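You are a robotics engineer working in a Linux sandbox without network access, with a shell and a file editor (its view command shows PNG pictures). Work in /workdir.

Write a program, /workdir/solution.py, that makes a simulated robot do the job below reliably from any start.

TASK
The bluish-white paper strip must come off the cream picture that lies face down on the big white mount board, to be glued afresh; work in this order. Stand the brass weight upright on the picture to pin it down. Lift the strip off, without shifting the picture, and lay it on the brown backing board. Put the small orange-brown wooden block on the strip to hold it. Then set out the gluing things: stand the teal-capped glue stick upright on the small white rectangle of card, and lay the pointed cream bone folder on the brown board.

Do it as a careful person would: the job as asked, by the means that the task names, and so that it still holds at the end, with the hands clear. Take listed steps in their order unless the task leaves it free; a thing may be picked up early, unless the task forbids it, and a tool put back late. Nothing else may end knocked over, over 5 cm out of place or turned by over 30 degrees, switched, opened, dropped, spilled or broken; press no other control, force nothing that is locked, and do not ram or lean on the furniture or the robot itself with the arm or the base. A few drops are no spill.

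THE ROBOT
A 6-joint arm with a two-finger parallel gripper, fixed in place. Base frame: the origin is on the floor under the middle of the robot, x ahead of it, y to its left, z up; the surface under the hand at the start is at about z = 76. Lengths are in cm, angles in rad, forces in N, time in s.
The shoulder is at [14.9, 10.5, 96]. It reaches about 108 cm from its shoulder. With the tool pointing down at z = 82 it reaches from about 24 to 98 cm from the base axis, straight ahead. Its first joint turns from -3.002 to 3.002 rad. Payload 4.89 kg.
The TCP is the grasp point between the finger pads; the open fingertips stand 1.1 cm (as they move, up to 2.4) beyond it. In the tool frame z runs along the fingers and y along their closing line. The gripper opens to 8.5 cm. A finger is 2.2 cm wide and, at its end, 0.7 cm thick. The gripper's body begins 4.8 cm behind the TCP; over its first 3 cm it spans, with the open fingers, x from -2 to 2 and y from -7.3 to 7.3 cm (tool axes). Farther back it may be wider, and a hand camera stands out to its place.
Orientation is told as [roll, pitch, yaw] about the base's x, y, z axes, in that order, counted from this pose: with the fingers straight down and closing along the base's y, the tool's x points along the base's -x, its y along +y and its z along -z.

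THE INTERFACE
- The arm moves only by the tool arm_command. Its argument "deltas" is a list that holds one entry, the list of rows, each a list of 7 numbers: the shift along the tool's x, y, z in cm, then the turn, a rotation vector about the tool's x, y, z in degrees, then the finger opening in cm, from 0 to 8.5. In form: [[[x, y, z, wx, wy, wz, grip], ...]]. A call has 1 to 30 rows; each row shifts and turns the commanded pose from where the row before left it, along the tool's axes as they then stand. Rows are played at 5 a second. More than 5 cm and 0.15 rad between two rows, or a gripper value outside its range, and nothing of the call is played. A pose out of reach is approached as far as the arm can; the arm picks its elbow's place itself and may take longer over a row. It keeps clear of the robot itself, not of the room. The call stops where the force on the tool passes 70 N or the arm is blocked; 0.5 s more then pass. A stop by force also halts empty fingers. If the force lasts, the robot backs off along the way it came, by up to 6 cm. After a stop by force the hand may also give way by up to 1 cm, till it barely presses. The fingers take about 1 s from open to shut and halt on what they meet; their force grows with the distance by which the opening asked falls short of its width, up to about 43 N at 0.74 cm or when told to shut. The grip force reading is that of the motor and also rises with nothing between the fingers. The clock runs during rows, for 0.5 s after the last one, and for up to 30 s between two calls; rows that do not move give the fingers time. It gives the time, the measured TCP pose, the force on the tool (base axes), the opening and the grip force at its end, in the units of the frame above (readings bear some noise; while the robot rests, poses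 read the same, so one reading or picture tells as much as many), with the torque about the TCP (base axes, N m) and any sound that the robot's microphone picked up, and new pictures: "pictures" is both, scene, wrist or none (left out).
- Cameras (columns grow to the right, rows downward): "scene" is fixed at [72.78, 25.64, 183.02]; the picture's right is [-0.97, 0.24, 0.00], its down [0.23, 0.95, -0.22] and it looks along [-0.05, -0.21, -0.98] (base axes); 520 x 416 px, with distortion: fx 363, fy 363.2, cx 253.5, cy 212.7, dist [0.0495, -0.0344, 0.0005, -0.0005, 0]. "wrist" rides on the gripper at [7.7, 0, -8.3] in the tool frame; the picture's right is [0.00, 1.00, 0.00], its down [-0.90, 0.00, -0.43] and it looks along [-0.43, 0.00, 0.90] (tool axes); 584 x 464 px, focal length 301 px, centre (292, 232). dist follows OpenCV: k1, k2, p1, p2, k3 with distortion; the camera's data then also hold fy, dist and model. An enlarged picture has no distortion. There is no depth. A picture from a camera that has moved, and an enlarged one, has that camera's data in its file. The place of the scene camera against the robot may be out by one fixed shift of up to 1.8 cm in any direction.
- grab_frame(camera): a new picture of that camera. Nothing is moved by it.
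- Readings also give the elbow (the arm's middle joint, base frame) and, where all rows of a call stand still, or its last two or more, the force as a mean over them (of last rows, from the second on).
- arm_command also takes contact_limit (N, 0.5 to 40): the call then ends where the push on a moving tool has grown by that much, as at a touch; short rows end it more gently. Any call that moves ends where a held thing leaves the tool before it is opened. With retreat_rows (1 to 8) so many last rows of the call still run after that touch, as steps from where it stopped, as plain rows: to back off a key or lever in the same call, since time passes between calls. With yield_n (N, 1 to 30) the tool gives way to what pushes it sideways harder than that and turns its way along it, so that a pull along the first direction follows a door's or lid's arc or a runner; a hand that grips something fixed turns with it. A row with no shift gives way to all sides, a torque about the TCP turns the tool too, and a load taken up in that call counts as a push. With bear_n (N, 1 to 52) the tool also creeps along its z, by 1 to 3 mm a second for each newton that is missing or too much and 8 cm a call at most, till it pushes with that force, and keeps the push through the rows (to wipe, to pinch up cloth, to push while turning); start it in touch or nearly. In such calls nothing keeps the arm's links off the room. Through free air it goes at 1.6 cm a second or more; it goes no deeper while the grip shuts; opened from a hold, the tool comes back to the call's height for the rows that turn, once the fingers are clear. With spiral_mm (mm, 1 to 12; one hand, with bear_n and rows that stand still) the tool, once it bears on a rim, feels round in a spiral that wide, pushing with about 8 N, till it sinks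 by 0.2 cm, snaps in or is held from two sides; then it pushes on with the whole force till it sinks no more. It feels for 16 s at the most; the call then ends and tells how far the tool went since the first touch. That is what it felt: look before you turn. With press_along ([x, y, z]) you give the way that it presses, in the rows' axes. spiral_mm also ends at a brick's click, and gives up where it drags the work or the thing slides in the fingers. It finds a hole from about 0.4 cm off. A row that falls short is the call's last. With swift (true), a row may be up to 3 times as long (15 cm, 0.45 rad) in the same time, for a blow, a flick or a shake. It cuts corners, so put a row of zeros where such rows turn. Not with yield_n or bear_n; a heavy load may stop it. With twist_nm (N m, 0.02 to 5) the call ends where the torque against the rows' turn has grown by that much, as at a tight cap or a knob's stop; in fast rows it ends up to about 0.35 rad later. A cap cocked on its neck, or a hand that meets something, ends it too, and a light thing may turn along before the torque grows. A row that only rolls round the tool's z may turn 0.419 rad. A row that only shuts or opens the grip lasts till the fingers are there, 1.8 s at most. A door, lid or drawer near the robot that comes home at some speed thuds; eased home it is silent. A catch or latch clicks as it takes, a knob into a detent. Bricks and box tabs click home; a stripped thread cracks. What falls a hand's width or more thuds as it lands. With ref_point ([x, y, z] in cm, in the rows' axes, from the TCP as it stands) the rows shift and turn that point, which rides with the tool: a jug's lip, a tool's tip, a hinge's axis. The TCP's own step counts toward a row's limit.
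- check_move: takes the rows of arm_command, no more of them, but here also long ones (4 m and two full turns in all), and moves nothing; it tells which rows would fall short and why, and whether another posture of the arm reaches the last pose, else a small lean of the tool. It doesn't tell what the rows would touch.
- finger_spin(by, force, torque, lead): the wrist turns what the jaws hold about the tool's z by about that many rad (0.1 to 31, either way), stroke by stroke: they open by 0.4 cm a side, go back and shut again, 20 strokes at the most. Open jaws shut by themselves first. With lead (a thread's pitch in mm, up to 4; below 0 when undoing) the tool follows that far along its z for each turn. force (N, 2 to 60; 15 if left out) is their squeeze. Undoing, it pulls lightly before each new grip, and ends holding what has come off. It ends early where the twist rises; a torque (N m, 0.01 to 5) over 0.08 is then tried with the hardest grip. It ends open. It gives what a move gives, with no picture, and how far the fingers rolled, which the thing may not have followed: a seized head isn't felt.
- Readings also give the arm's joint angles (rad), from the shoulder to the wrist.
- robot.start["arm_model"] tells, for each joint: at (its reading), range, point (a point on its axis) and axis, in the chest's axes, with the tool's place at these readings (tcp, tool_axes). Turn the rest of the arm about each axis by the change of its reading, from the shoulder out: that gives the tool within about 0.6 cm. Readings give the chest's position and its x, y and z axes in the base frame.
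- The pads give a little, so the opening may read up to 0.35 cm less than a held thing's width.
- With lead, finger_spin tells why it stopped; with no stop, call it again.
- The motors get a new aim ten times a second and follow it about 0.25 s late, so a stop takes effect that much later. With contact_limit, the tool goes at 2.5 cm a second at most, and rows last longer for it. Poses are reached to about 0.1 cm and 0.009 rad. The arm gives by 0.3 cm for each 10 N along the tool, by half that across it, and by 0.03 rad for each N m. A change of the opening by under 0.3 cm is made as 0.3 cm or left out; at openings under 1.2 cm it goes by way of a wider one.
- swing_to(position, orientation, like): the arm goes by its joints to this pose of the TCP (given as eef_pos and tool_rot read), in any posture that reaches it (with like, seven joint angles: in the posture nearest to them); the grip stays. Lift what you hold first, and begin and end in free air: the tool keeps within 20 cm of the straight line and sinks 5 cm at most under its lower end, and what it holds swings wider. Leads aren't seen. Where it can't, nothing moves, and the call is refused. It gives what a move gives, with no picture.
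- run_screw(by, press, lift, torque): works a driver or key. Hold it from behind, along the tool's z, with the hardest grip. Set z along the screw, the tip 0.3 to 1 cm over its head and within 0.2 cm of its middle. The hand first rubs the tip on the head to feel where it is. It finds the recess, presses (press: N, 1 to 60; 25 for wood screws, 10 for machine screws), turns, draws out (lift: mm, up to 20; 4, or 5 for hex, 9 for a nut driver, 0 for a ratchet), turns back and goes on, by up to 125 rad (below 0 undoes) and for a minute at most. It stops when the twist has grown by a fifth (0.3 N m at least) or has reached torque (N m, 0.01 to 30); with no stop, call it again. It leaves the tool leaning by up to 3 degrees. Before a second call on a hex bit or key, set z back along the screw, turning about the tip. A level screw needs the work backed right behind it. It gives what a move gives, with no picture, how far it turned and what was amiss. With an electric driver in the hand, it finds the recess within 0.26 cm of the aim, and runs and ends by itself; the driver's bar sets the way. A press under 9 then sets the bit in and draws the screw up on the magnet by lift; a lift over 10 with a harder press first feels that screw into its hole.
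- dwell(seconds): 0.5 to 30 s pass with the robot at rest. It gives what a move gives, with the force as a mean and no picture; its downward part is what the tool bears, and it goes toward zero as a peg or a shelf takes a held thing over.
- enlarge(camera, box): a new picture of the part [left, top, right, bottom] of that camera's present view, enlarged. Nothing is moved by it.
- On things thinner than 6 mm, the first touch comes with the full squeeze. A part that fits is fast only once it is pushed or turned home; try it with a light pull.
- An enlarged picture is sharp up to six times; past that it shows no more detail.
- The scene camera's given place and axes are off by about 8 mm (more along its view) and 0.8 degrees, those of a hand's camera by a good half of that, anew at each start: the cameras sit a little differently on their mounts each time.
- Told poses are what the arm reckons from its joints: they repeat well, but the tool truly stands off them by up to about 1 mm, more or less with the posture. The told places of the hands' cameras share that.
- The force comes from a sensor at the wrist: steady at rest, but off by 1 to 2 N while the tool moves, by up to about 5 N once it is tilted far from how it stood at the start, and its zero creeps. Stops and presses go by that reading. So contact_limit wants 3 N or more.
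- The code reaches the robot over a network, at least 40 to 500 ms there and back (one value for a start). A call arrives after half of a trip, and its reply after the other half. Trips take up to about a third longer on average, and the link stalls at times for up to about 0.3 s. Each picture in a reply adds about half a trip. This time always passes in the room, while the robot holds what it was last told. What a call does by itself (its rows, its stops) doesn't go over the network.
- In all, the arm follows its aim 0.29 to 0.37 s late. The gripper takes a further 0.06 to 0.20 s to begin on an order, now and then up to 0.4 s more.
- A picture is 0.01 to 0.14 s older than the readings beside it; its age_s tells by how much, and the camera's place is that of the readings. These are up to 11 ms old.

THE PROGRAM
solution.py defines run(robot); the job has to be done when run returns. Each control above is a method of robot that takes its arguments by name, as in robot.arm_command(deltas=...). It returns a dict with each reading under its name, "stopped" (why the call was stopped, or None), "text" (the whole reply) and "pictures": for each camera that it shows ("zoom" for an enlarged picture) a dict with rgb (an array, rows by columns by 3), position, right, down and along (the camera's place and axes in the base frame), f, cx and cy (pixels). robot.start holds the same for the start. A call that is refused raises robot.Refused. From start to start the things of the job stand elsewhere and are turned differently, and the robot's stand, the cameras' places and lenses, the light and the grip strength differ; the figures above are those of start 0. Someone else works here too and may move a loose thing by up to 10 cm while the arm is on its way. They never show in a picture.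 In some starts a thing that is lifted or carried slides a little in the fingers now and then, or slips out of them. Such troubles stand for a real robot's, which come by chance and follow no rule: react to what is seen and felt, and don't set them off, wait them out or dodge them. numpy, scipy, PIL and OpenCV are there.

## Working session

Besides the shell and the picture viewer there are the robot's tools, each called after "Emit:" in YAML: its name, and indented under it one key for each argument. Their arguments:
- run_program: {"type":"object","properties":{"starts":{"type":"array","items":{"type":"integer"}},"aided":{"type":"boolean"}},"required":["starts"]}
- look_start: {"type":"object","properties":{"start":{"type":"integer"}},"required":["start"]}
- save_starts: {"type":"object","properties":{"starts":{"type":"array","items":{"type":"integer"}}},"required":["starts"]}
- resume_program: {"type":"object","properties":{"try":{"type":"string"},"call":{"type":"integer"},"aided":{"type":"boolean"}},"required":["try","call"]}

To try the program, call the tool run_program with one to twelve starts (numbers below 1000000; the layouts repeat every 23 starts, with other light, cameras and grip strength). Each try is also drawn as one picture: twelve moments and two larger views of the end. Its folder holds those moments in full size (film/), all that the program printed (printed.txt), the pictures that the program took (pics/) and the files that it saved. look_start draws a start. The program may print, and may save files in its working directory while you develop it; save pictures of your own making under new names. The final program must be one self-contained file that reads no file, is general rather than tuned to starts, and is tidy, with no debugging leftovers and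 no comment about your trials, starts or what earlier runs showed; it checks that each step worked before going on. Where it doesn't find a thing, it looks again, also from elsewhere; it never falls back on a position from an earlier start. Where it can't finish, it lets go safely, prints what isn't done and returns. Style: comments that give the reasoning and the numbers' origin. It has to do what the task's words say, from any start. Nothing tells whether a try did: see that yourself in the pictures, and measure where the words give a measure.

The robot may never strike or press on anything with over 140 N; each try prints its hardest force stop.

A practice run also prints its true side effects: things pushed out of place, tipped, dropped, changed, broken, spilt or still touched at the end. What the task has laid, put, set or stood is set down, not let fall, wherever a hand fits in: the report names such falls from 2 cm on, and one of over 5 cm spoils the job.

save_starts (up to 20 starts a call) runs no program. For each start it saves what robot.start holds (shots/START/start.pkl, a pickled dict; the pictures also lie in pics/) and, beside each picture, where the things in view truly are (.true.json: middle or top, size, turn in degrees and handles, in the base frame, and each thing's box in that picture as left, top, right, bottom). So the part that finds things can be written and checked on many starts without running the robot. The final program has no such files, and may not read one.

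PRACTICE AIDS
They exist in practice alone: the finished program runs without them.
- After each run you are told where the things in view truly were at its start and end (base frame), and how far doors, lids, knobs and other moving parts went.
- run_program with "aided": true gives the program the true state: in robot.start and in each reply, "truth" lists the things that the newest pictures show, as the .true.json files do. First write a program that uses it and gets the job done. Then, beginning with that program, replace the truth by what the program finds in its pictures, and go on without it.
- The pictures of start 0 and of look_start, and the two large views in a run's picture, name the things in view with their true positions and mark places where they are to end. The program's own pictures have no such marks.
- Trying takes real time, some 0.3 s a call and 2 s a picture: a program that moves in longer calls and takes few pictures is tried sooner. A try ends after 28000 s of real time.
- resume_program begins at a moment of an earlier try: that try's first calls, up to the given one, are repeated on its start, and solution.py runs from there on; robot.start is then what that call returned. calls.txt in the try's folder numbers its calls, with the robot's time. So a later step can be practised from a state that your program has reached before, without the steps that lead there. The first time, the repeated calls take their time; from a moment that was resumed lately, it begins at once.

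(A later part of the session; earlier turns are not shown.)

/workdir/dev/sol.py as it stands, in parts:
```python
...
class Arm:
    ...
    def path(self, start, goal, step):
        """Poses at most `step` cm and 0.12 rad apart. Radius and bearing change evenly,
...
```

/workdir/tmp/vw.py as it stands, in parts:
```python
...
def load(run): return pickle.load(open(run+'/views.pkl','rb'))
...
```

Emit:
run_program:
  starts: [2010,2011,2012,2013,2014,2015,2016,2017,2018,2019,2020]
  aided: false

```text
start 2010: the program ran to its end; ended at 296 s after 168 calls; force stops 0; side effects: none; picture: runs/051_start2010/film.png
truly, at the start (base frame, cm): brass paper weight middle [87.1, 1.6, 78.2], turned 154.0 degrees; watercolour picture middle [92.5, -22.0, 76.1], its own corners [[101.3, -35.8, 76.2], [100.2, -7.6, 76.2], [83.8, -8.2, 76.2], [84.9, -36.5, 76.2]], 100% lying open; picture's paper strip middle [85.7, -22.5, 76.2], its own corners [[89.2, -37.1, 76.3], [86.9, -7.5, 76.3], [82.2, -7.8, 76.2], [84.5, -37.5, 76.2]], 100% lying open; brown backing board middle [99.1, 35.2, 76.1], turned -79.0 degrees; pine offcut middle [62.5, -35.0, 76.7], turned 137.0 degrees; glue stick middle [79.5, 14.4, 80.8], turned 171.0 degrees; mount board offcut middle [52.0, -22.2, 76.1], turned -92.0 degrees; bone folder middle [70.9, -14.9, 76.3], turned 35.0 degrees; far turn button middle [51.0, 25.9, 79.2], turned to 0.0 degrees (shut 0.0, open 90.0); filler sheet middle [63.5, 27.1, 78.5], its own corners [[73.0, 11.6, 78.5], [73.0, 42.6, 78.5], [54.0, 42.6, 78.5], [54.0, 11.6, 78.5]], 100% lying open; white window mat middle [63.5, 27.1, 78.4], turned 90.0 degrees; pine picture frame middle [63.5, 27.1, 77.5], turned 90.0 degrees; right turn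 button middle [62.3, 46.1, 79.2], turned to 0.0 degrees (shut 0.0, open 90.0); near turn button middle [75.9, 28.3, 79.2], turned to 0.0 degrees (shut 0.0, open 90.0); left turn button middle [64.7, 8.1, 79.2], turned to 0.0 degrees (shut 0.0, open 90.0)
truly, at the end (base frame, cm): brass paper weight middle [92.1, -14.7, 78.2], turned 153.0 degrees; watercolour picture middle [92.5, -22.0, 76.1], its own corners [[101.3, -35.8, 76.2], [100.2, -7.6, 76.2], [83.8, -8.2, 76.2], [84.9, -36.5, 76.2]], 100% lying open; picture's paper strip middle [98.1, 35.2, 76.5], its own corners [[103.8, 21.9, 76.4], [97.6, 49.7, 76.3], [93.0, 48.9, 76.5], [99.4, 20.7, 76.3]], 100% lying open; brown backing board middle [99.1, 35.2, 76.1], turned -79.0 degrees; pine offcut middle [99.7, 28.9, 77.0], turned -123.0 degrees; glue stick middle [52.1, -22.1, 81.0], turned 141.0 degrees; mount board offcut middle [52.0, -22.2, 76.1], turned -92.0 degrees; bone folder middle [91.9, 27.6, 76.6], turned 101.0 degrees; green pencil middle [54.5, -6.5, 76.4], turned 74.0 degrees; left turn button middle [64.7, 8.1, 79.2], turned to 0.0 degrees (shut 0.0, open 90.0); aluminium ruler middle [72.8, -48.3, 76.4], turned 92.0 degrees
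truly, parts that move: far turn button turns from 0 (shut) to 90 (open) degrees: 0 at the start, 0 to 0 on the way, 0 at the end; right turn button turns from 0 (shut) to 90 (open) degrees: 0 at the start, 0 to 0 on the way, 0 at the end; near turn button turns from 0 (shut) to 90 (open) degrees: 0 at the start, 0 to 0 on the way, 0 at the end; left turn button turns from 0 (shut) to 90 (open) degrees: 0 at the start, 0 to 0 on the way, 0 at the end

start 2011: the program ran to its end; ended at 270 s after 139 calls; force stops 0; side effects: none; picture: runs/051_start2011/film.png
truly, at the start (base frame, cm): brass paper weight middle [70.9, -2.8, 78.2], turned -68.0 degrees; watercolour picture middle [87.5, -27.1, 76.1], its own corners [[96.3, -40.9, 76.2], [95.2, -12.6, 76.2], [78.8, -13.2, 76.2], [79.9, -41.5, 76.2]], 100% lying open; picture's paper strip middle [80.7, -27.5, 76.2], its own corners [[84.2, -42.1, 76.3], [81.9, -12.5, 76.3], [77.2, -12.9, 76.2], [79.5, -42.5, 76.2]], 100% lying open; brown backing board middle [89.0, 15.0, 76.1], turned 90.0 degrees; pine offcut middle [67.7, -14.9, 76.7], turned 153.0 degrees; glue stick middle [53.9, -24.2, 80.8], turned 119.0 degrees; mount board offcut middle [50.9, -35.6, 76.1], turned 70.0 degrees; bone folder middle [67.8, -27.1, 76.3], turned 56.0 degrees; far turn button middle [46.1, 20.9, 79.2], turned to 0.0 degrees (shut 0.0, open 90.0); filler sheet middle [58.5, 22.1, 78.5], its own corners [[68.0, 6.6, 78.5], [68.0, 37.6, 78.5], [49.0, 37.6, 78.5], [49.0, 6.6, 78.5]], 100% lying open; white window mat middle [58.5, 22.1, 78.4], turned 90.0 degrees; pine picture frame middle [58.5, 22.1, 77.5], turned 90.0 degrees; right turn button middle [57.3, 41.1, 79.2], turned to 0.0 degrees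 (shut 0.0, open 90.0); left turn button middle [59.7, 3.1, 79.2], turned to 0.0 degrees (shut 0.0, open 90.0); near turn button middle [70.9, 23.3, 79.2], turned to 0.0 degrees (shut 0.0, open 90.0)
truly, at the end (base frame, cm): brass paper weight middle [88.5, -33.9, 78.2], turned -40.0 degrees; watercolour picture middle [87.5, -27.1, 76.1], its own corners [[96.3, -40.9, 76.2], [95.1, -12.6, 76.2], [78.8, -13.3, 76.2], [79.9, -41.5, 76.2]], 100% lying open; picture's paper strip middle [91.1, 15.9, 76.4], its own corners [[93.4, 1.8, 76.4], [93.5, 30.0, 76.4], [88.9, 30.0, 76.3], [88.8, 1.8, 76.3]], 100% lying open; brown backing board middle [89.0, 15.0, 76.1], turned 90.0 degrees; pine offcut middle [91.4, 21.5, 77.0], turned -90.0 degrees; glue stick middle [51.0, -35.6, 81.0], turned 118.0 degrees; mount board offcut middle [50.9, -35.6, 76.1], turned 70.0 degrees; bone folder middle [81.6, 14.8, 76.6], turned 90.0 degrees; green pencil middle [49.5, -11.5, 76.4], turned 74.0 degrees; aluminium ruler middle [67.8, -53.3, 76.4], turned 92.0 degrees; eraser middle [80.7, -52.6, 76.9], turned 33.0 degrees; white mount board middle [87.4, -26.8, 76.1], turned 92.0 degrees
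truly, parts that move: far turn button turns from 0 (shut) to 90 (open) degrees: 0 at the start, 0 to 0 on the way, 0 at the end; right turn button turns from 0 (shut) to 90 (open) degrees: 0 at the start, 0 to 0 on the way, 0 at the end; left turn button turns from 0 (shut) to 90 (open) degrees: 0 at the start, 0 to 0 on the way, 0 at the end; near turn button turns from 0 (shut) to 90 (open) degrees: 0 at the start, 0 to 0 on the way, 0 at the end

start 2012: the program ran to its end; ended at 278 s after 159 calls; force stops 0; side effects: none; picture: runs/051_start2012/film.png
truly, at the start (base frame, cm): brass paper weight middle [59.5, -11.0, 78.2], turned -7.0 degrees; watercolour picture middle [87.5, -27.1, 76.1], its own corners [[96.3, -40.9, 76.2], [95.2, -12.6, 76.2], [78.8, -13.2, 76.2], [79.9, -41.5, 76.2]], 100% lying open; picture's paper strip middle [80.7, -27.5, 76.2], its own corners [[84.2, -42.1, 76.3], [81.9, -12.5, 76.3], [77.2, -12.9, 76.2], [79.5, -42.5, 76.2]], 100% lying open; brown backing board middle [90.1, 21.7, 76.1], turned 82.0 degrees; pine offcut middle [67.0, -16.2, 76.7], turned -92.0 degrees; glue stick middle [74.3, -1.3, 80.8], turned -120.0 degrees; mount board offcut middle [57.7, -38.9, 76.1], turned 159.0 degrees; bone folder middle [71.2, -29.2, 76.3], turned -100.0 degrees; left turn button middle [59.7, 3.1, 79.2], turned to 0.0 degrees (shut 0.0, open 90.0); green pencil middle [49.5, -11.5, 76.4], turned 74.0 degrees; filler sheet middle [58.5, 22.1, 78.5], its own corners [[68.0, 6.6, 78.5], [68.0, 37.6, 78.5], [49.0, 37.6, 78.5], [49.0, 6.6, 78.5]], 100% lying open; far turn button middle [46.1, 20.9, 79.2], turned to 0.0 degrees (shut 0.0, open 90.0); white window mat middle [58.5, 22.1, 78.4], turned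 90.0 degrees; clear acrylic pane middle [58.5, 22.1, 78.2], turned 90.0 degrees; pine picture frame middle [58.5, 22.1, 77.5], turned 90.0 degrees; near turn button middle [70.9, 23.3, 79.2], turned to 0.0 degrees (shut 0.0, open 90.0)
truly, at the end (base frame, cm): brass paper weight middle [88.2, -33.9, 78.2], turned -6.0 degrees; watercolour picture middle [87.5, -27.1, 76.1], its own corners [[96.3, -40.9, 76.2], [95.2, -12.6, 76.2], [78.8, -13.2, 76.2], [79.9, -41.5, 76.2]], 100% lying open; picture's paper strip middle [92.5, 22.0, 76.4], its own corners [[93.1, 7.9, 76.4], [97.2, 35.4, 76.4], [92.6, 36.4, 76.3], [88.5, 8.3, 76.3]], 100% lying open; brown backing board middle [90.1, 21.7, 76.1], turned 82.0 degrees; pine offcut middle [91.3, 14.5, 77.0], turned 82.0 degrees; glue stick middle [57.8, -39.0, 81.0], turned -150.0 degrees; mount board offcut middle [57.7, -38.9, 76.1], turned 159.0 degrees; bone folder middle [82.5, 22.4, 76.6], turned 82.0 degrees; aluminium ruler middle [67.8, -53.3, 76.4], turned 92.0 degrees; eraser middle [80.7, -52.6, 76.9], turned 33.0 degrees; green pencil middle [49.5, -11.5, 76.4], turned 74.0 degrees; second length of tape middle [80.8, -60.4, 77.5], its own corners [[81.9, -59.0, 76.1], [80.5, -62.3, 76.1], [80.5, -61.9, 79.0], [81.8, -59.1, 79.0]], 19% lying open; third length of tape middle [83.6, -59.2, 77.5], its own corners [[85.1, -60.1, 76.1], [82.0, -59.0, 76.1], [81.9, -59.1, 79.0], [85.0, -60.0, 79.0]], 18% lying open; white mount board middle [87.4, -26.8, 76.1], turned 92.0 degrees; opened tape roll middle [82.9, -61.4, 77.5], turned 90.0 degrees; first length of tape middle [82.3, -63.4, 77.6], its own corners [[80.5, -62.3, 76.1], [84.4, -63.4, 76.4], [84.5, -63.4, 79.0], [80.5, -62.0, 79.0]], 18% lying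 open
truly, parts that move: left turn button turns from 0 (shut) to 90 (open) degrees: 0 at the start, 0 to 0 on the way, 0 at the end; far turn button turns from 0 (shut) to 90 (open) degrees: 0 at the start, 0 to 0 on the way, 0 at the end; near turn button turns from 0 (shut) to 90 (open) degrees: 0 at the start, 0 to 0 on the way, 0 at the end; right turn button turns from 0 (shut) to 90 (open) degrees: 0 at the start, 0 to 0 on the way, 0 at the end

start 2013: the program ran to its end; ended at 276 s after 147 calls; force stops 0; side effects: none; picture: runs/051_start2013/film.png
truly, at the start (base frame, cm): brass paper weight middle [71.8, 1.7, 78.2], turned -67.0 degrees; watercolour picture middle [92.5, -22.1, 76.1], its own corners [[101.3, -35.9, 76.2], [100.2, -7.6, 76.2], [83.8, -8.2, 76.2], [84.9, -36.5, 76.2]], 100% lying open; picture's paper strip middle [85.7, -22.5, 76.2], its own corners [[89.2, -37.1, 76.3], [86.9, -7.5, 76.3], [82.2, -7.9, 76.2], [84.5, -37.5, 76.2]], 100% lying open; brown backing board middle [94.0, 20.0, 76.1], turned 90.0 degrees; pine offcut middle [85.5, 0.6, 76.7], turned -178.0 degrees; glue stick middle [66.8, -9.0, 80.8], turned 138.0 degrees; mount board offcut middle [56.3, -31.9, 76.1], turned -35.0 degrees; bone folder middle [72.8, -23.2, 76.3], turned 111.0 degrees; far turn button middle [51.1, 25.9, 79.2], turned to 0.0 degrees (shut 0.0, open 90.0); filler sheet middle [63.5, 27.1, 78.5], its own corners [[73.0, 11.6, 78.5], [73.0, 42.6, 78.5], [54.0, 42.6, 78.5], [54.0, 11.6, 78.5]], 100% lying open; white window mat middle [63.5, 27.1, 78.4], turned 90.0 degrees; clear acrylic pane middle [63.5, 27.1, 78.2], turned 90.0 degrees; left turn button middle [64.7, 8.1, 79.2], turned to 0.0 degrees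 (shut 0.0, open 90.0); pine picture frame middle [63.5, 27.1, 77.5], turned 90.0 degrees; near turn button middle [75.9, 28.3, 79.2], turned to 0.0 degrees (shut 0.0, open 90.0); green pencil middle [54.5, -6.5, 76.4], turned 74.0 degrees
truly, at the end (base frame, cm): brass paper weight middle [91.0, -14.5, 78.2], turned 6.0 degrees; watercolour picture middle [92.6, -21.8, 76.1], its own corners [[101.4, -35.6, 76.2], [100.2, -7.3, 76.2], [83.8, -8.0, 76.2], [85.0, -36.2, 76.2]], 100% lying open; picture's paper strip middle [93.3, 20.3, 76.4], its own corners [[95.7, 6.2, 76.4], [96.2, 34.4, 76.4], [91.5, 34.7, 76.3], [91.0, 6.1, 76.3]], 100% lying open; brown backing board middle [94.0, 20.2, 76.1], turned 90.0 degrees; pine offcut middle [93.3, 13.3, 77.0], turned -91.0 degrees; glue stick middle [56.3, -31.8, 81.0], turned 106.0 degrees; mount board offcut middle [56.3, -31.9, 76.1], turned -35.0 degrees; bone folder middle [86.4, 26.3, 76.6], turned -90.0 degrees; aluminium ruler middle [72.8, -48.3, 76.4], turned 92.0 degrees; green pencil middle [54.5, -6.5, 76.4], turned 74.0 degrees; eraser middle [85.7, -47.6, 76.9], turned 33.0 degrees; second length of tape middle [85.8, -55.4, 77.5], its own corners [[86.9, -54.0, 76.1], [85.5, -57.3, 76.1], [85.5, -56.9, 79.0], [86.8, -54.1, 79.0]], 19% lying open; white mount board middle [92.4, -21.8, 76.1], turned 92.0 degrees
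truly, parts that move: far turn button turns from 0 (shut) to 90 (open) degrees: 0 at the start, 0 to 0 on the way, 0 at the end; left turn button turns from 0 (shut) to 90 (open) degrees: 0 at the start, 0 to 0 on the way, 0 at the end; near turn button turns from 0 (shut) to 90 (open) degrees: 0 at the start, 0 to 0 on the way, 0 at the end; right turn button turns from 0 (shut) to 90 (open) degrees: 0 at the start, 0 to 0 on the way, 0 at the end

start 2014: the program ran to its end; ended at 359 s after 178 calls; force stops 0; side effects: none; picture: runs/051_start2014/film.png
truly, at the start (base frame, cm): brass paper weight middle [66.8, -9.6, 78.2], turned 138.0 degrees; watercolour picture middle [87.5, -27.1, 76.1], its own corners [[96.3, -40.9, 76.2], [95.2, -12.6, 76.2], [78.8, -13.2, 76.2], [79.9, -41.5, 76.2]], 100% lying open; picture's paper strip middle [80.7, -27.5, 76.2], its own corners [[84.2, -42.1, 76.3], [81.9, -12.5, 76.3], [77.2, -12.9, 76.2], [79.5, -42.5, 76.2]], 100% lying open; brown backing board middle [92.9, 16.6, 76.1], turned 106.0 degrees; pine offcut middle [62.5, -24.0, 76.7], turned -169.0 degrees; glue stick middle [63.5, -2.1, 80.8], turned 168.0 degrees; mount board offcut middle [61.7, -39.1, 76.1], turned -9.0 degrees; bone folder middle [69.5, -33.9, 76.3], turned 90.0 degrees; left turn button middle [59.7, 3.1, 79.2], turned to 0.0 degrees (shut 0.0, open 90.0); green pencil middle [49.5, -11.5, 76.4], turned 74.0 degrees; filler sheet middle [58.5, 22.1, 78.5], its own corners [[68.0, 6.6, 78.5], [68.0, 37.6, 78.5], [49.0, 37.6, 78.5], [49.0, 6.6, 78.5]], 100% lying open; white window mat middle [58.5, 22.1, 78.4], turned 90.0 degrees; far turn button middle [46.1, 20.9, 79.2], turned to 0.0 degrees (shut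 0.0, open 90.0); pine picture frame middle [58.5, 22.1, 77.5], turned 90.0 degrees; near turn button middle [70.9, 23.3, 79.2], turned to 0.0 degrees (shut 0.0, open 90.0)
truly, at the end (base frame, cm): brass paper weight middle [88.7, -33.8, 78.2], turned 136.0 degrees; watercolour picture middle [87.5, -27.1, 76.1], its own corners [[96.3, -40.8, 76.2], [95.1, -12.6, 76.2], [78.7, -13.3, 76.2], [79.9, -41.6, 76.2]], 100% lying open; picture's paper strip middle [93.9, 15.6, 76.4], its own corners [[100.0, 3.0, 76.4], [92.4, 29.6, 76.4], [87.9, 28.3, 76.3], [95.6, 1.7, 76.3]], 100% lying open; brown backing board middle [92.9, 16.6, 76.1], turned 106.0 degrees; pine offcut middle [95.4, 10.4, 77.0], turned 106.0 degrees; glue stick middle [61.7, -39.1, 81.0], turned 138.0 degrees; mount board offcut middle [61.7, -39.1, 76.1], turned -9.0 degrees; bone folder middle [85.6, 14.4, 76.6], turned 106.0 degrees; aluminium ruler middle [67.8, -53.3, 76.4], turned 92.0 degrees; eraser middle [80.7, -52.6, 76.9], turned 33.0 degrees; second length of tape middle [80.8, -60.4, 77.5], its own corners [[81.9, -59.0, 76.1], [80.5, -62.3, 76.1], [80.5, -61.9, 79.0], [81.8, -59.1, 79.0]], 19% lying open; white mount board middle [87.4, -26.8, 76.1], turned 92.0 degrees; third length of tape middle [83.6, -59.2, 77.5], its own corners [[85.1, -60.1, 76.1], [82.0, -59.0, 76.1], [81.9, -59.1, 79.0], [85.0, -60.0, 79.0]], 18% lying open; green pencil middle [49.5, -11.5, 76.4], turned 74.0 degrees; opened tape roll middle [82.9, -61.4, 77.5], turned 90.0 degrees
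truly, parts that move: left turn button turns from 0 (shut) to 90 (open) degrees: 0 at the start, 0 to 0 on the way, 0 at the end; far turn button turns from 0 (shut) to 90 (open) degrees: 0 at the start, 0 to 0 on the way, 0 at the end; near turn button turns from 0 (shut) to 90 (open) degrees: 0 at the start, 0 to 0 on the way, 0 at the end; right turn button turns from 0 (shut) to 90 (open) degrees: 0 at the start, 0 to 0 on the way, 0 at the end

start 2015: the program ran to its end; ended at 285 s after 158 calls; force stops 0; side effects: none; picture: runs/051_start2015/film.png
truly, at the start (base frame, cm): brass paper weight middle [65.5, -22.4, 78.2], turned -157.0 degrees; watercolour picture middle [92.5, -32.0, 76.1], its own corners [[101.3, -45.8, 76.2], [100.2, -17.6, 76.2], [83.8, -18.2, 76.2], [84.9, -46.5, 76.2]], 100% lying open; picture's paper strip middle [85.7, -32.5, 76.2], its own corners [[89.2, -47.1, 76.3], [86.9, -17.5, 76.3], [82.2, -17.8, 76.2], [84.5, -47.5, 76.2]], 100% lying open; brown backing board middle [94.8, 14.8, 76.1], turned -106.0 degrees; pine offcut middle [59.6, -5.7, 76.7], turned 1.0 degrees; glue stick middle [53.8, -28.8, 80.8], turned -154.0 degrees; mount board offcut middle [64.6, -35.6, 76.1], turned -128.0 degrees; bone folder middle [71.4, -47.6, 76.3], turned -7.0 degrees; far turn button middle [51.0, 15.9, 79.2], turned to 0.0 degrees (shut 0.0, open 90.0); filler sheet middle [63.5, 17.1, 78.5], its own corners [[73.0, 1.6, 78.5], [73.0, 32.6, 78.5], [54.0, 32.6, 78.5], [54.0, 1.6, 78.5]], 100% lying open; white window mat middle [63.5, 17.1, 78.4], turned 90.0 degrees; clear acrylic pane middle [63.5, 17.1, 78.2], turned 90.0 degrees; left turn button middle [64.7, -1.9, 79.2], turned to 0.0 degrees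 (shut 0.0, open 90.0); pine picture frame middle [63.5, 17.1, 77.5], turned 90.0 degrees; near turn button middle [75.9, 18.3, 79.2], turned to 0.0 degrees (shut 0.0, open 90.0); right turn button middle [62.3, 36.1, 79.2], turned to 0.0 degrees (shut 0.0, open 90.0)
truly, at the end (base frame, cm): brass paper weight middle [92.0, -24.9, 78.2], turned -156.0 degrees; watercolour picture middle [92.5, -32.0, 76.1], its own corners [[101.3, -45.8, 76.2], [100.2, -17.6, 76.2], [83.8, -18.2, 76.2], [84.9, -46.5, 76.2]], 100% lying open; picture's paper strip middle [93.4, 13.7, 76.4], its own corners [[91.5, -0.2, 76.4], [99.8, 26.1, 76.4], [95.4, 27.5, 76.3], [87.1, 1.2, 76.3]], 100% lying open; brown backing board middle [94.8, 14.8, 76.1], turned -106.0 degrees; pine offcut middle [90.6, 5.7, 77.0], turned 73.0 degrees; glue stick middle [64.7, -35.8, 81.0], turned -156.0 degrees; mount board offcut middle [64.6, -35.6, 76.1], turned -128.0 degrees; bone folder middle [89.0, 22.7, 76.6], turned 74.0 degrees; green pencil middle [54.5, -16.5, 76.4], turned 74.0 degrees; aluminium ruler middle [72.8, -58.3, 76.4], turned 92.0 degrees; white mount board middle [92.4, -31.8, 76.1], turned 92.0 degrees; eraser middle [85.7, -57.5, 76.9], turned 33.0 degrees; left turn button middle [64.7, -1.9, 79.2], turned to 0.0 degrees (shut 0.0, open 90.0); second length of tape middle [85.9, -65.4, 77.5], its own corners [[86.9, -64.0, 76.1], [85.5, -67.2, 76.1], [85.5, -66.8, 79.0], [86.9, -64.1, 79.0]], 19% lying open; third length of tape middle [88.6, -64.2, 77.5], its own corners [[90.1, -65.1, 76.1], [87.0, -64.0, 76.1], [86.9, -64.1, 79.0], [90.0, -65.0, 79.0]], 18% lying open
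truly, parts that move: far turn button turns from 0 (shut) to 90 (open) degrees: 0 at the start, 0 to 0 on the way, 0 at the end; left turn button turns from 0 (shut) to 90 (open) degrees: 0 at the start, 0 to 0 on the way, 0 at the end; near turn button turns from 0 (shut) to 90 (open) degrees: 0 at the start, 0 to 0 on the way, 0 at the end; right turn button turns from 0 (shut) to 90 (open) degrees: 0 at the start, 0 to 0 on the way, 0 at the end

start 2016: the program ran to its end; ended at 330 s after 177 calls; force stops 0; side effects: none; picture: runs/051_start2016/film.png
truly, at the start (base frame, cm): brass paper weight middle [48.3, 76.2, 78.2], turned 62.0 degrees; watercolour picture middle [37.9, 47.5, 76.1], its own corners [[24.1, 38.7, 76.2], [52.4, 39.8, 76.2], [51.8, 56.2, 76.2], [23.5, 55.1, 76.2]], 100% lying open; picture's paper strip middle [37.5, 54.3, 76.2], its own corners [[22.9, 50.8, 76.3], [52.5, 53.1, 76.3], [52.1, 57.8, 76.2], [22.5, 55.5, 76.2]], 100% lying open; brown backing board middle [80.0, 44.0, 76.1], turned 2.0 degrees; pine offcut middle [47.6, 67.5, 76.7], turned 113.0 degrees; glue stick middle [63.4, 58.2, 80.8], turned -129.0 degrees; mount board offcut middle [30.9, 81.7, 76.1], turned -19.0 degrees; bone folder middle [34.1, 65.6, 76.3], turned -153.0 degrees; white mount board middle [38.2, 47.6, 76.1], turned 2.0 degrees
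truly, at the end (base frame, cm): brass paper weight middle [31.2, 46.7, 78.2], turned 69.0 degrees; watercolour picture middle [37.9, 47.5, 76.1], its own corners [[24.1, 38.7, 76.2], [52.4, 39.8, 76.2], [51.8, 56.2, 76.2], [23.5, 55.1, 76.2]], 100% lying open; picture's paper strip middle [78.9, 46.2, 76.4], its own corners [[64.7, 43.4, 76.4], [93.2, 44.4, 76.4], [93.0, 49.0, 76.3], [64.6, 48.0, 76.3]], 100% lying open; brown backing board middle [80.0, 44.0, 76.1], turned 2.0 degrees; pine offcut middle [72.8, 45.9, 77.0], turned 2.0 degrees; glue stick middle [30.9, 81.7, 81.0], turned -104.0 degrees; mount board offcut middle [30.9, 81.7, 76.1], turned -19.0 degrees; bone folder middle [80.2, 37.1, 76.6], turned -179.0 degrees; green pencil middle [53.5, 85.5, 76.4], turned -16.0 degrees; aluminium ruler middle [11.7, 67.2, 76.4], turned 2.0 degrees; eraser middle [12.4, 54.3, 76.9], turned -57.0 degrees; white mount board middle [38.2, 47.6, 76.1], turned 2.0 degrees; left turn button middle [68.1, 75.3, 79.2], turned to 0.0 degrees (shut 0.0, open 90.0); second length of tape middle [4.6, 54.2, 77.5], its own corners [[6.0, 53.1, 76.1], [2.7, 54.5, 76.1], [3.1, 54.5, 79.0], [5.9, 53.2, 79.0]], 19% lying open
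truly, parts that move: left turn button turns from 0 (shut) to 90 (open) degrees: 0 at the start, 0 to 0 on the way, 0 at the end; far turn button turns from 0 (shut) to 90 (open) degrees: 0 at the start, 0 to 0 on the way, 0 at the end; near turn button turns from 0 (shut) to 90 (open) degrees: 0 at the start, 0 to 0 on the way, 0 at the end

start 2017: the program ran to its end; ended at 306 s after 162 calls; force stops 0; side effects: none; picture: runs/051_start2017/film.png
truly, at the start (base frame, cm): brass paper weight middle [65.8, -6.6, 78.2], turned -80.0 degrees; watercolour picture middle [92.5, -27.0, 76.1], its own corners [[101.3, -40.8, 76.2], [100.2, -12.6, 76.2], [83.8, -13.2, 76.2], [84.9, -41.5, 76.2]], 100% lying open; picture's paper strip middle [85.7, -27.5, 76.2], its own corners [[89.2, -42.1, 76.3], [86.9, -12.5, 76.3], [82.2, -12.8, 76.2], [84.5, -42.5, 76.2]], 100% lying open; brown backing board middle [97.5, 18.4, 76.1], turned 79.0 degrees; pine offcut middle [78.1, -31.0, 76.7], turned -94.0 degrees; glue stick middle [62.2, -16.1, 80.8], turned -101.0 degrees; mount board offcut middle [58.8, -36.8, 76.1], turned 39.0 degrees; bone folder middle [73.3, -41.2, 76.3], turned -82.0 degrees; green pencil middle [54.5, -11.5, 76.4], turned 74.0 degrees; left turn button middle [64.7, 3.1, 79.2], turned to 0.0 degrees (shut 0.0, open 90.0)
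truly, at the end (base frame, cm): brass paper weight middle [93.2, -33.9, 78.2], turned 48.0 degrees; watercolour picture middle [92.5, -27.0, 76.1], its own corners [[101.3, -40.8, 76.2], [100.1, -12.5, 76.2], [83.7, -13.2, 76.2], [84.9, -41.5, 76.2]], 100% lying open; picture's paper strip middle [95.9, 17.9, 76.4], its own corners [[95.7, 3.5, 76.4], [101.6, 31.2, 76.4], [97.1, 32.5, 76.3], [91.1, 4.1, 76.3]], 100% lying open; brown backing board middle [97.5, 18.4, 76.1], turned 79.0 degrees; pine offcut middle [94.6, 11.9, 77.0], turned 78.0 degrees; glue stick middle [58.8, -36.9, 81.0], turned -131.0 degrees; mount board offcut middle [58.8, -36.8, 76.1], turned 39.0 degrees; bone folder middle [90.6, 25.5, 76.6], turned 79.0 degrees; aluminium ruler middle [72.8, -53.3, 76.4], turned 92.0 degrees; green pencil middle [54.5, -11.5, 76.4], turned 74.0 degrees; eraser middle [85.7, -52.5, 76.9], turned 33.0 degrees; second length of tape middle [85.9, -60.4, 77.5], its own corners [[86.9, -59.0, 76.1], [85.5, -62.2, 76.1], [85.5, -61.8, 79.0], [86.9, -59.1, 79.0]], 19% lying open; white mount board middle [92.4, -26.8, 76.1], turned 92.0 degrees; third length of tape middle [88.6, -59.2, 77.5], its own corners [[90.1, -60.1, 76.1], [87.0, -59.0, 76.1], [86.9, -59.1, 79.0], [90.0, -60.0, 79.0]], 18% lying open; opened tape roll middle [87.9, -61.4, 77.5], turned 90.0 degrees
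truly, parts that move: left turn button turns from 0 (shut) to 90 (open) degrees: 0 at the start, 0 to 0 on the way, 0 at the end; far turn button turns from 0 (shut) to 90 (open) degrees: 0 at the start, 0 to 0 on the way, 0 at the end; near turn button turns from 0 (shut) to 90 (open) degrees: 0 at the start, 0 to 0 on the way, 0 at the end; right turn button turns from 0 (shut) to 90 (open) degrees: 0 at the start, 0 to 0 on the way, 0 at the end

start 2018: the program ran to its end; ended at 276 s after 155 calls; force stops 0; side effects: none; picture: runs/051_start2018/film.png
truly, at the start (base frame, cm): brass paper weight middle [74.8, -10.0, 78.2], turned 89.0 degrees; watercolour picture middle [92.5, -27.1, 76.1], its own corners [[101.3, -40.9, 76.2], [100.2, -12.6, 76.2], [83.8, -13.2, 76.2], [84.9, -41.5, 76.2]], 100% lying open; picture's paper strip middle [85.7, -27.5, 76.2], its own corners [[89.2, -42.1, 76.3], [86.9, -12.5, 76.3], [82.2, -12.9, 76.2], [84.5, -42.5, 76.2]], 100% lying open; brown backing board middle [95.1, 18.6, 76.1], turned 87.0 degrees; pine offcut middle [72.7, -26.2, 76.7], turned -35.0 degrees; glue stick middle [61.5, -16.5, 80.8], turned -77.0 degrees; mount board offcut middle [50.8, -42.0, 76.1], turned 101.0 degrees; bone folder middle [74.1, -38.9, 76.3], turned -73.0 degrees; green pencil middle [54.5, -11.5, 76.4], turned 74.0 degrees
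truly, at the end (base frame, cm): brass paper weight middle [92.2, -19.9, 78.2], turned 84.0 degrees; watercolour picture middle [92.5, -27.1, 76.1], its own corners [[101.3, -40.9, 76.2], [100.2, -12.6, 76.2], [83.8, -13.2, 76.2], [84.9, -41.5, 76.2]], 100% lying open; picture's paper strip middle [93.1, 20.0, 76.5], its own corners [[94.6, 6.1, 76.4], [96.1, 33.6, 76.4], [91.4, 33.8, 76.3], [90.0, 6.4, 76.3]], 100% lying open; brown backing board middle [95.1, 18.6, 76.1], turned 87.0 degrees; pine offcut middle [92.5, 12.1, 77.0], turned 87.0 degrees; glue stick middle [50.7, -42.2, 81.0], turned -106.0 degrees; mount board offcut middle [50.8, -42.0, 76.1], turned 101.0 degrees; bone folder middle [87.0, 25.0, 76.6], turned 88.0 degrees; aluminium ruler middle [72.8, -53.3, 76.4], turned 92.0 degrees; green pencil middle [54.5, -11.5, 76.4], turned 74.0 degrees; eraser middle [85.7, -52.6, 76.9], turned 33.0 degrees
truly, parts that move: left turn button turns from 0 (shut) to 90 (open) degrees: 0 at the start, 0 to 0 on the way, 0 at the end; near turn button turns from 0 (shut) to 90 (open) degrees: 0 at the start, 0 to 0 on the way, 0 at the end; far turn button turns from 0 (shut) to 90 (open) degrees: 0 at the start, 0 to 0 on the way, 0 at the end; right turn button turns from 0 (shut) to 90 (open) degrees: 0 at the start, 0 to 0 on the way, 0 at the end

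start 2019: the program ran to its end; ended at 280 s after 148 calls; force stops 0; side effects: none; picture: runs/051_start2019/film.png
truly, at the start (base frame, cm): brass paper weight middle [78.9, 0.9, 78.2], turned -112.0 degrees; watercolour picture middle [87.5, -22.1, 76.1], its own corners [[96.3, -35.9, 76.2], [95.2, -7.6, 76.2], [78.8, -8.2, 76.2], [79.9, -36.5, 76.2]], 100% lying open; picture's paper strip middle [80.7, -22.5, 76.2], its own corners [[84.2, -37.1, 76.3], [81.9, -7.5, 76.3], [77.2, -7.9, 76.2], [79.5, -37.5, 76.2]], 100% lying open; brown backing board middle [89.2, 28.4, 76.1], turned 74.0 degrees; pine offcut middle [69.2, -10.9, 76.7], turned 134.0 degrees; glue stick middle [69.1, -18.6, 80.8], turned -164.0 degrees; mount board offcut middle [47.0, -23.1, 76.1], turned 104.0 degrees; bone folder middle [67.3, -24.0, 76.3], turned 5.0 degrees; left turn button middle [59.7, 8.1, 79.2], turned to 0.0 degrees (shut 0.0, open 90.0); green pencil middle [49.5, -6.5, 76.4], turned 74.0 degrees; far turn button middle [46.1, 25.9, 79.2], turned to 0.0 degrees (shut 0.0, open 90.0); filler sheet middle [58.5, 27.1, 78.5], its own corners [[68.0, 11.6, 78.5], [68.0, 42.6, 78.5], [49.0, 42.6, 78.5], [49.0, 11.6, 78.5]], 100% lying open; white window mat middle [58.5, 27.1, 78.4], turned 90.0 degrees; pine picture frame middle [58.5, 27.1, 77.5], turned 90.0 degrees; near turn button middle [70.9, 28.3, 79.2], turned to 0.0 degrees (shut 0.0, open 90.0)
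truly, at the end (base frame, cm): brass paper weight middle [88.4, -28.6, 78.2], turned -143.0 degrees; watercolour picture middle [87.5, -22.1, 76.1], its own corners [[96.3, -35.9, 76.2], [95.1, -7.6, 76.2], [78.8, -8.2, 76.2], [79.9, -36.5, 76.2]], 100% lying open; picture's paper strip middle [90.8, 26.3, 76.4], its own corners [[89.1, 12.0, 76.4], [97.2, 39.2, 76.4], [92.7, 40.6, 76.3], [84.6, 13.2, 76.3]], 100% lying open; brown backing board middle [89.2, 28.4, 76.1], turned 74.0 degrees; pine offcut middle [89.2, 20.7, 77.0], turned -106.0 degrees; glue stick middle [47.2, -23.2, 81.0], turned -164.0 degrees; mount board offcut middle [47.0, -23.1, 76.1], turned 104.0 degrees; bone folder middle [81.9, 30.5, 76.6], turned 74.0 degrees; green pencil middle [49.5, -6.5, 76.4], turned 74.0 degrees; left turn button middle [59.7, 8.1, 79.2], turned to 0.0 degrees (shut 0.0, open 90.0); aluminium ruler middle [67.8, -48.3, 76.4], turned 92.0 degrees
truly, parts that move: left turn button turns from 0 (shut) to 90 (open) degrees: 0 at the start, 0 to 0 on the way, 0 at the end; far turn button turns from 0 (shut) to 90 (open) degrees: 0 at the start, 0 to 0 on the way, 0 at the end; near turn button turns from 0 (shut) to 90 (open) degrees: 0 at the start, 0 to 0 on the way, 0 at the end; right turn button turns from 0 (shut) to 90 (open) degrees: 0 at the start, 0 to 0 on the way, 0 at the end

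start 2020: the program ran to its end; ended at 275 s after 154 calls; force stops 0; side effects: none; picture: runs/051_start2020/film.png
truly, at the start (base frame, cm): brass paper weight middle [75.9, 47.6, 78.2], turned 179.0 degrees; watercolour picture middle [39.2, 42.1, 76.1], its own corners [[23.2, 45.7, 76.2], [44.0, 26.5, 76.2], [55.1, 38.5, 76.2], [34.4, 57.7, 76.2]], 100% lying open; picture's paper strip middle [43.7, 47.2, 76.2], its own corners [[30.9, 55.1, 76.3], [53.5, 35.8, 76.3], [56.5, 39.3, 76.2], [33.9, 58.7, 76.2]], 100% lying open; brown backing board middle [76.7, 5.5, 76.1], turned 138.0 degrees; pine offcut middle [63.3, 38.7, 76.7], turned -41.0 degrees; glue stick middle [70.5, 36.1, 80.8], turned -138.0 degrees; mount board offcut middle [57.1, 65.8, 76.1], turned -111.0 degrees; bone folder middle [66.3, 50.5, 76.3], turned 45.0 degrees; near turn button middle [86.5, 18.2, 79.2], turned to 0.0 degrees (shut 0.0, open 90.0)
truly, at the end (base frame, cm): brass paper weight middle [33.8, 46.2, 78.2], turned -179.0 degrees; watercolour picture middle [39.2, 42.2, 76.1], its own corners [[23.2, 45.6, 76.2], [44.2, 26.6, 76.2], [55.2, 38.8, 76.2], [34.2, 57.7, 76.2]], 100% lying open; picture's paper strip middle [78.8, 6.5, 76.4], its own corners [[66.7, 14.0, 76.4], [88.0, -4.2, 76.4], [91.0, -0.6, 76.3], [69.8, 17.5, 76.3]], 100% lying open; brown backing board middle [76.7, 5.5, 76.1], turned 138.0 degrees; pine offcut middle [83.4, 2.8, 77.0], turned -40.0 degrees; glue stick middle [57.2, 65.6, 81.0], turned -108.0 degrees; mount board offcut middle [57.1, 65.8, 76.1], turned -111.0 degrees; bone folder middle [71.6, 0.0, 76.6], turned -42.0 degrees; green pencil middle [77.1, 58.0, 76.4], turned -61.0 degrees; aluminium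 ruler middle [34.5, 74.6, 76.4], turned -43.0 degrees; white mount board middle [39.5, 42.0, 76.1], turned -43.0 degrees; left turn button middle [80.2, 40.4, 79.2], turned to 0.0 degrees (shut 0.0, open 90.0)
truly, parts that move: near turn button turns from 0 (shut) to 90 (open) degrees: 0 at the start, 0 to 0 on the way, 0 at the end; left turn button turns from 0 (shut) to 90 (open) degrees: 0 at the start, 0 to 0 on the way, 0 at the end; far turn button turns from 0 (shut) to 90 (open) degrees: 0 at the start, 0 to 0 on the way, 0 at the end; right turn button turns from 0 (shut) to 90 (open) degrees: 0 at the start, 0 to 0 on the way, 0 at the end
```

```bash
cd /workdir && cat runs/051_*/printed.txt | wc -c; ls runs/051_start2014/pics | head -4; ls runs/051_start2014/film | head -20; cat runs/051_start2014/pics/$(ls runs/051_start2014/pics | grep json | sed -n 8p); cat > tmp/grips.py <<'E'
import sys,glob,json,numpy as np
for d in sorted(glob.glob('runs/%s_*'%sys.argv[1])):
    out=[]
    for f in sorted(glob.glob(d+'/pics/*wrist.json')):
        j=json.load(open(f)); R=np.array([j['right'],j['down'],j['along']]); 
        M=np.array([[0,1,0],[-0.902,0,-0.431],[-0.431,0,0.902]])   # camera axes in tool axes
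        T=R.T@M; p=np.array(j['position'])-T@np.array([7.7,0,-8.3])
        if p[2]<79.2: out.append('(%.0f,%.0f)'%tuple(p[:2]))
        elif 83.9<p[2]<85.0: out.append('g(%.0f,%.0f)'%tuple(p[:2]))
    o=[x for i,x in enumerate(out) if i==0 or x!=out[i-1]]
    print(d[-4:],' '.join(o))
E
python3 tmp/grips.py 051; echo; python3 tmp/grips.py 046
python3 - <<'E'
from PIL import Image, ImageDraw
import glob
ds=sorted(glob.glob('runs/051_*'))
W=Image.new('RGB',(4*480,3*384))
for i,d in enumerate(ds):
    im=Image.open(sorted(glob.glob(d+'/film/*'))[-1]) if False else Image.open(d+'/film.png').crop((70,600,570,1000))
    im=im.convert('RGB').resize((480,384)); ImageDraw.Draw(im).text((4,4),d[-4:],fill='white'); W.paste(im,(i%4*480,i//4*384))
W.save('tmp/end051.png')
E
```

```text
0
000_scene.json
000_scene.png
000_wrist.json
000_wrist.png
00_0s.png
01_20s.png
02_47s.png
03_66s.png
04_87s.png
05_109s.png
06_145s.png
07_176s.png
08_210s.png
09_248s.png
10_315s.png
11_359s.png
{"position": [59.3, -7.7, 98.73], "right": [0.2574, 0.9664, -0.0011], "down": [0.8741, -0.2323, 0.4265], "along": [0.4118, -0.1107, -0.9045], "f": 301.0, "cx": 292.0, "cy": 232.0, "age_s": 0.103}2010 (87,2) (62,-34) g(79,15) g(52,-22) (71,-15)
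2011 (71,-3) (68,-15) g(54,-24) g(51,-36) (68,-27)
2012 (59,-11) (67,-16) g(74,-1) g(57,-39) (71,-29)
2013 (72,2) (86,1) g(67,-9) g(56,-32) (73,-23)
2014 (67,-10) (62,-24) g(63,-2) (69,-34) (71,-30)
2015 (65,-22) (59,-6) (91,6) g(53,-29) g(64,-36) (63,-52)
2016 (48,76) (47,68) g(63,58) g(31,82) (34,66) (38,70)
2017 (68,-15) (78,-31) g(62,-16) g(59,-37) (73,-41)
2018 (74,-10) (72,-26) g(61,-16) g(61,-17) g(50,-42) (74,-39)
2019 (79,1) (69,-11) g(69,-18) g(47,-23) (67,-24)
2020 (76,48) (63,39) g(71,36) g(57,66) (66,51)

1009 (71,-13) (60,-16) g(57,-5) g(53,-38) (70,-25)
1010 (63,-2) (70,-16) g(65,-22) g(50,-26) (69,-36)
1011 (65,-44) (73,-23) g(79,-38) g(87,-24) (82,-8)
1012 (68,-2) (66,-20) g(61,-11) g(51,-34) (66,-33)
1013 (57,-7) (67,-9) (58,-21) g(59,-14) g(55,-32) (59,-41)
1014 (81,2) (84,-1) (76,-18) g(60,-10) g(60,-12) g(53,-32) (77,-33) (75,-31)
1015 (64,1) (59,-12) g(69,-13) g(46,-35) (66,-23)
1016 (52,-45) (59,-23) (77,-33) g(68,-36) g(89,-11) (74,-20)
1017 (63,-4) (57,-13) g(61,-21) g(61,-22) g(55,-32) (72,-34)
1018 (65,-50) (50,-51) g(57,-63) g(78,-45) (84,-32)
1019 (67,-3) (48,-25) g(72,-17) g(59,-34) (68,-38) (77,-21)
1020 (72,-44) (74,-7) g(75,-32) g(88,-17) (87,-2)
```

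View /workdir/tmp/end051.png

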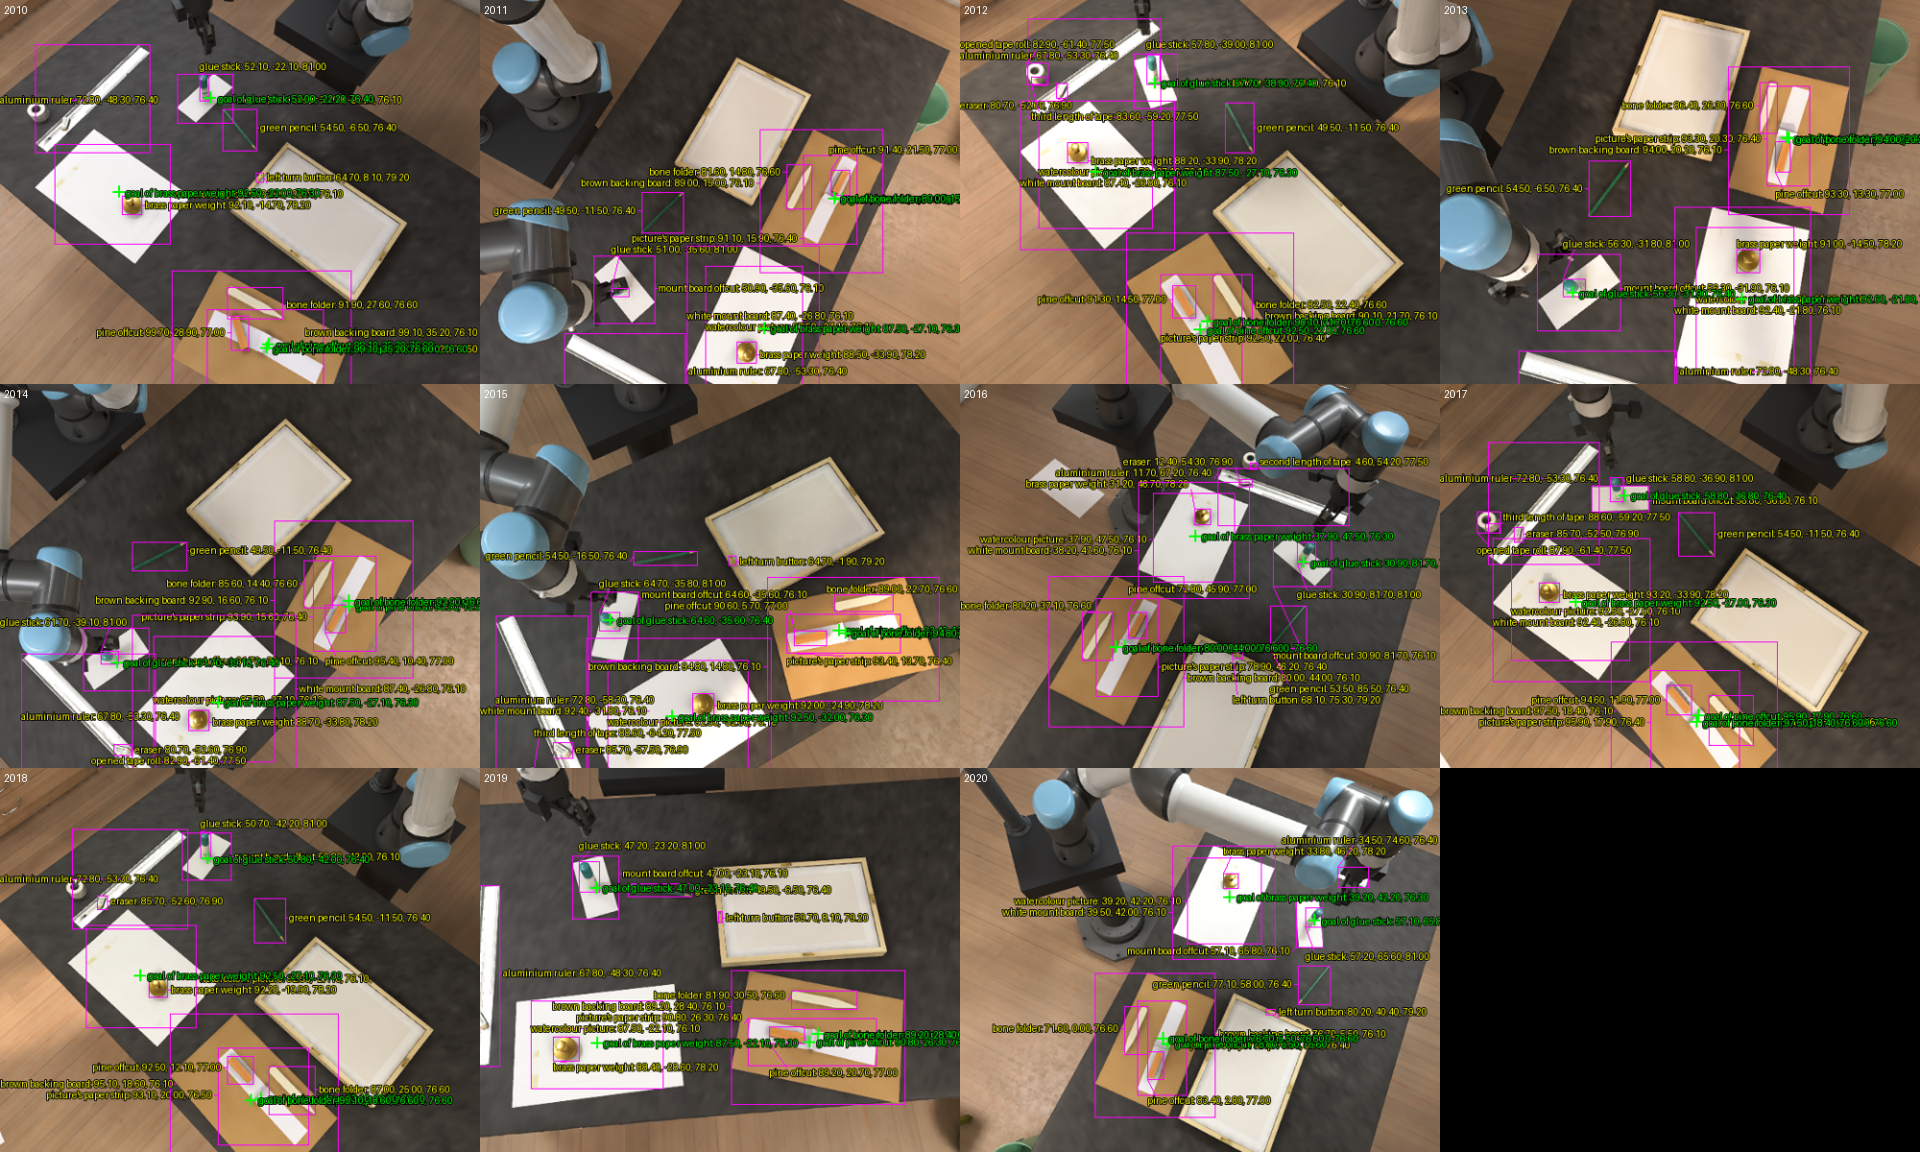

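```bash
cd /workdir && cat > tmp/grips.py <<'E'
import sys,glob,json,numpy as np
M=np.array([[0,1,0],[-0.902,0,-0.431],[-0.431,0,0.902]])
def tcps(d):
    P=[]
    for f in sorted(glob.glob(d+'/pics/*wrist.json')):
        j=json.load(open(f)); T=np.array([j['right'],j['down'],j['along']]).T@M
        P.append(np.array(j['position'])-T@np.array([7.7,0,-8.3]))
    return P
if __name__=='__main__':
  for d in sorted(glob.glob('runs/%s_*'%sys.argv[1])):
    P=tcps(d); out=[]
    # a descent: a hover view followed by a lower one at the same place; * if a second, lower view follows (a grip)
    for a,b,c in zip(P,P[1:],P[2:]):
        if 89.5<a[2]<96.5 and b[2]<a[2]-3 and np.linalg.norm(a[:2]-b[:2])<6:
            k='glue' if a[2]>95 else 'strip' if a[2]>93.5 else ''
            out.append('%s(%.0f,%.0f)%s'%(k,*b[:2],'*' if c[2]<b[2]-0.5 and np.linalg.norm(c[:2]-b[:2])<2 else ''))
    print(d[-4:],len(out),' '.join(out))
E
python3 tmp/grips.py 051; echo; python3 tmp/grips.py 046; python3 -c "
import sys; sys.path.insert(0,'tmp'); from grips import *
print([np.round(p,1).tolist() for p in tcps('runs/051_start2015')[13:26]])"
```

```text
2010 5 (87,2)* strip(86,-22) (61,-34)* glue(79,15)* (71,-15)*
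2011 5 (71,-3)* strip(81,-28) (68,-15)* glue(54,-24)* (68,-27)*
2012 5 (59,-11)* strip(80,-27) (67,-16)* glue(74,-1)* (71,-29)*
2013 5 (72,2)* strip(86,-22) (86,1)* glue(67,-9)* (73,-23)*
2014 6 (67,-10)* strip(80,-28) (62,-24)* glue(63,-2)* (69,-34)* (71,-30)*
2015 6 (65,-22)* strip(85,-33) (59,-6)* glue(53,-29)* (71,-48) (63,-52)*
2016 6 (48,76)* strip(37,54) (47,68)* glue(63,58)* (34,66)* (38,70)*
2017 6 (66,-7) (68,-15)* strip(86,-28) (78,-31)* glue(62,-16)* (73,-41)*
2018 5 (75,-10)* strip(85,-27) (72,-26)* glue(61,-16)* (74,-39)*
2019 5 (79,1)* strip(81,-22) (69,-11)* glue(69,-18)* (67,-24)*
2020 5 (76,48)* strip(44,47) (63,39)* glue(71,36)* (66,51)*

1009 6 (71,-13)* strip(81,-28) (60,-16)* glue(57,-5)* glue(57,-5)* (70,-25)*
1010 6 (63,-2)* strip(81,-22) (70,-16)* glue(65,-22)* (62,-34) (69,-36)*
1011 6 (63,-50) (65,-44)* strip(54,-27) (73,-23)* glue(79,-38)* (82,-8)*
1012 5 (69,-2)* strip(81,-27) (66,-20)* glue(61,-11)* (66,-34)*
1013 6 (57,-7)* (67,-9)* strip(80,-28) (58,-21)* glue(59,-14)* (59,-41)*
1014 9 (81,2)* (84,-1)* strip(86,-22) (76,-18)* glue(60,-11)* glue(60,-10)* glue(60,-12)* (77,-33)* (75,-31)*
1015 5 (64,1)* strip(81,-23) (59,-12)* glue(69,-13)* (66,-23)*
1016 5 (52,-45)* strip(59,-23) (78,-33)* glue(68,-36)* (74,-20)*
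1017 5 (63,-4)* strip(81,-23) (57,-13)* glue(61,-22)* (72,-35)*
1018 5 (65,-50)* strip(61,-30) (50,-51)* glue(57,-63)* (84,-32)*
1019 6 (67,-3)* strip(81,-27) (48,-25)* glue(72,-17)* (68,-38)* (77,-22)*
1020 5 (72,-44)* strip(64,-18) (74,-7)* glue(75,-32)* (87,-2)*
[[85.4, -32.6, 79.2], [93.4, 15.1, 90.1], [90.8, 14.4, 101.0], [59.6, -5.6, 100.8], [59.5, -5.7, 90.4], [59.4, -5.8, 79.6], [59.4, -5.8, 77.4], [90.6, 5.7, 79.0], [89.8, 13.6, 100.9], [64.1, -35.5, 100.8], [53.6, -28.6, 100.9], [53.4, -28.7, 95.4], [53.5, -28.7, 89.1]]
```

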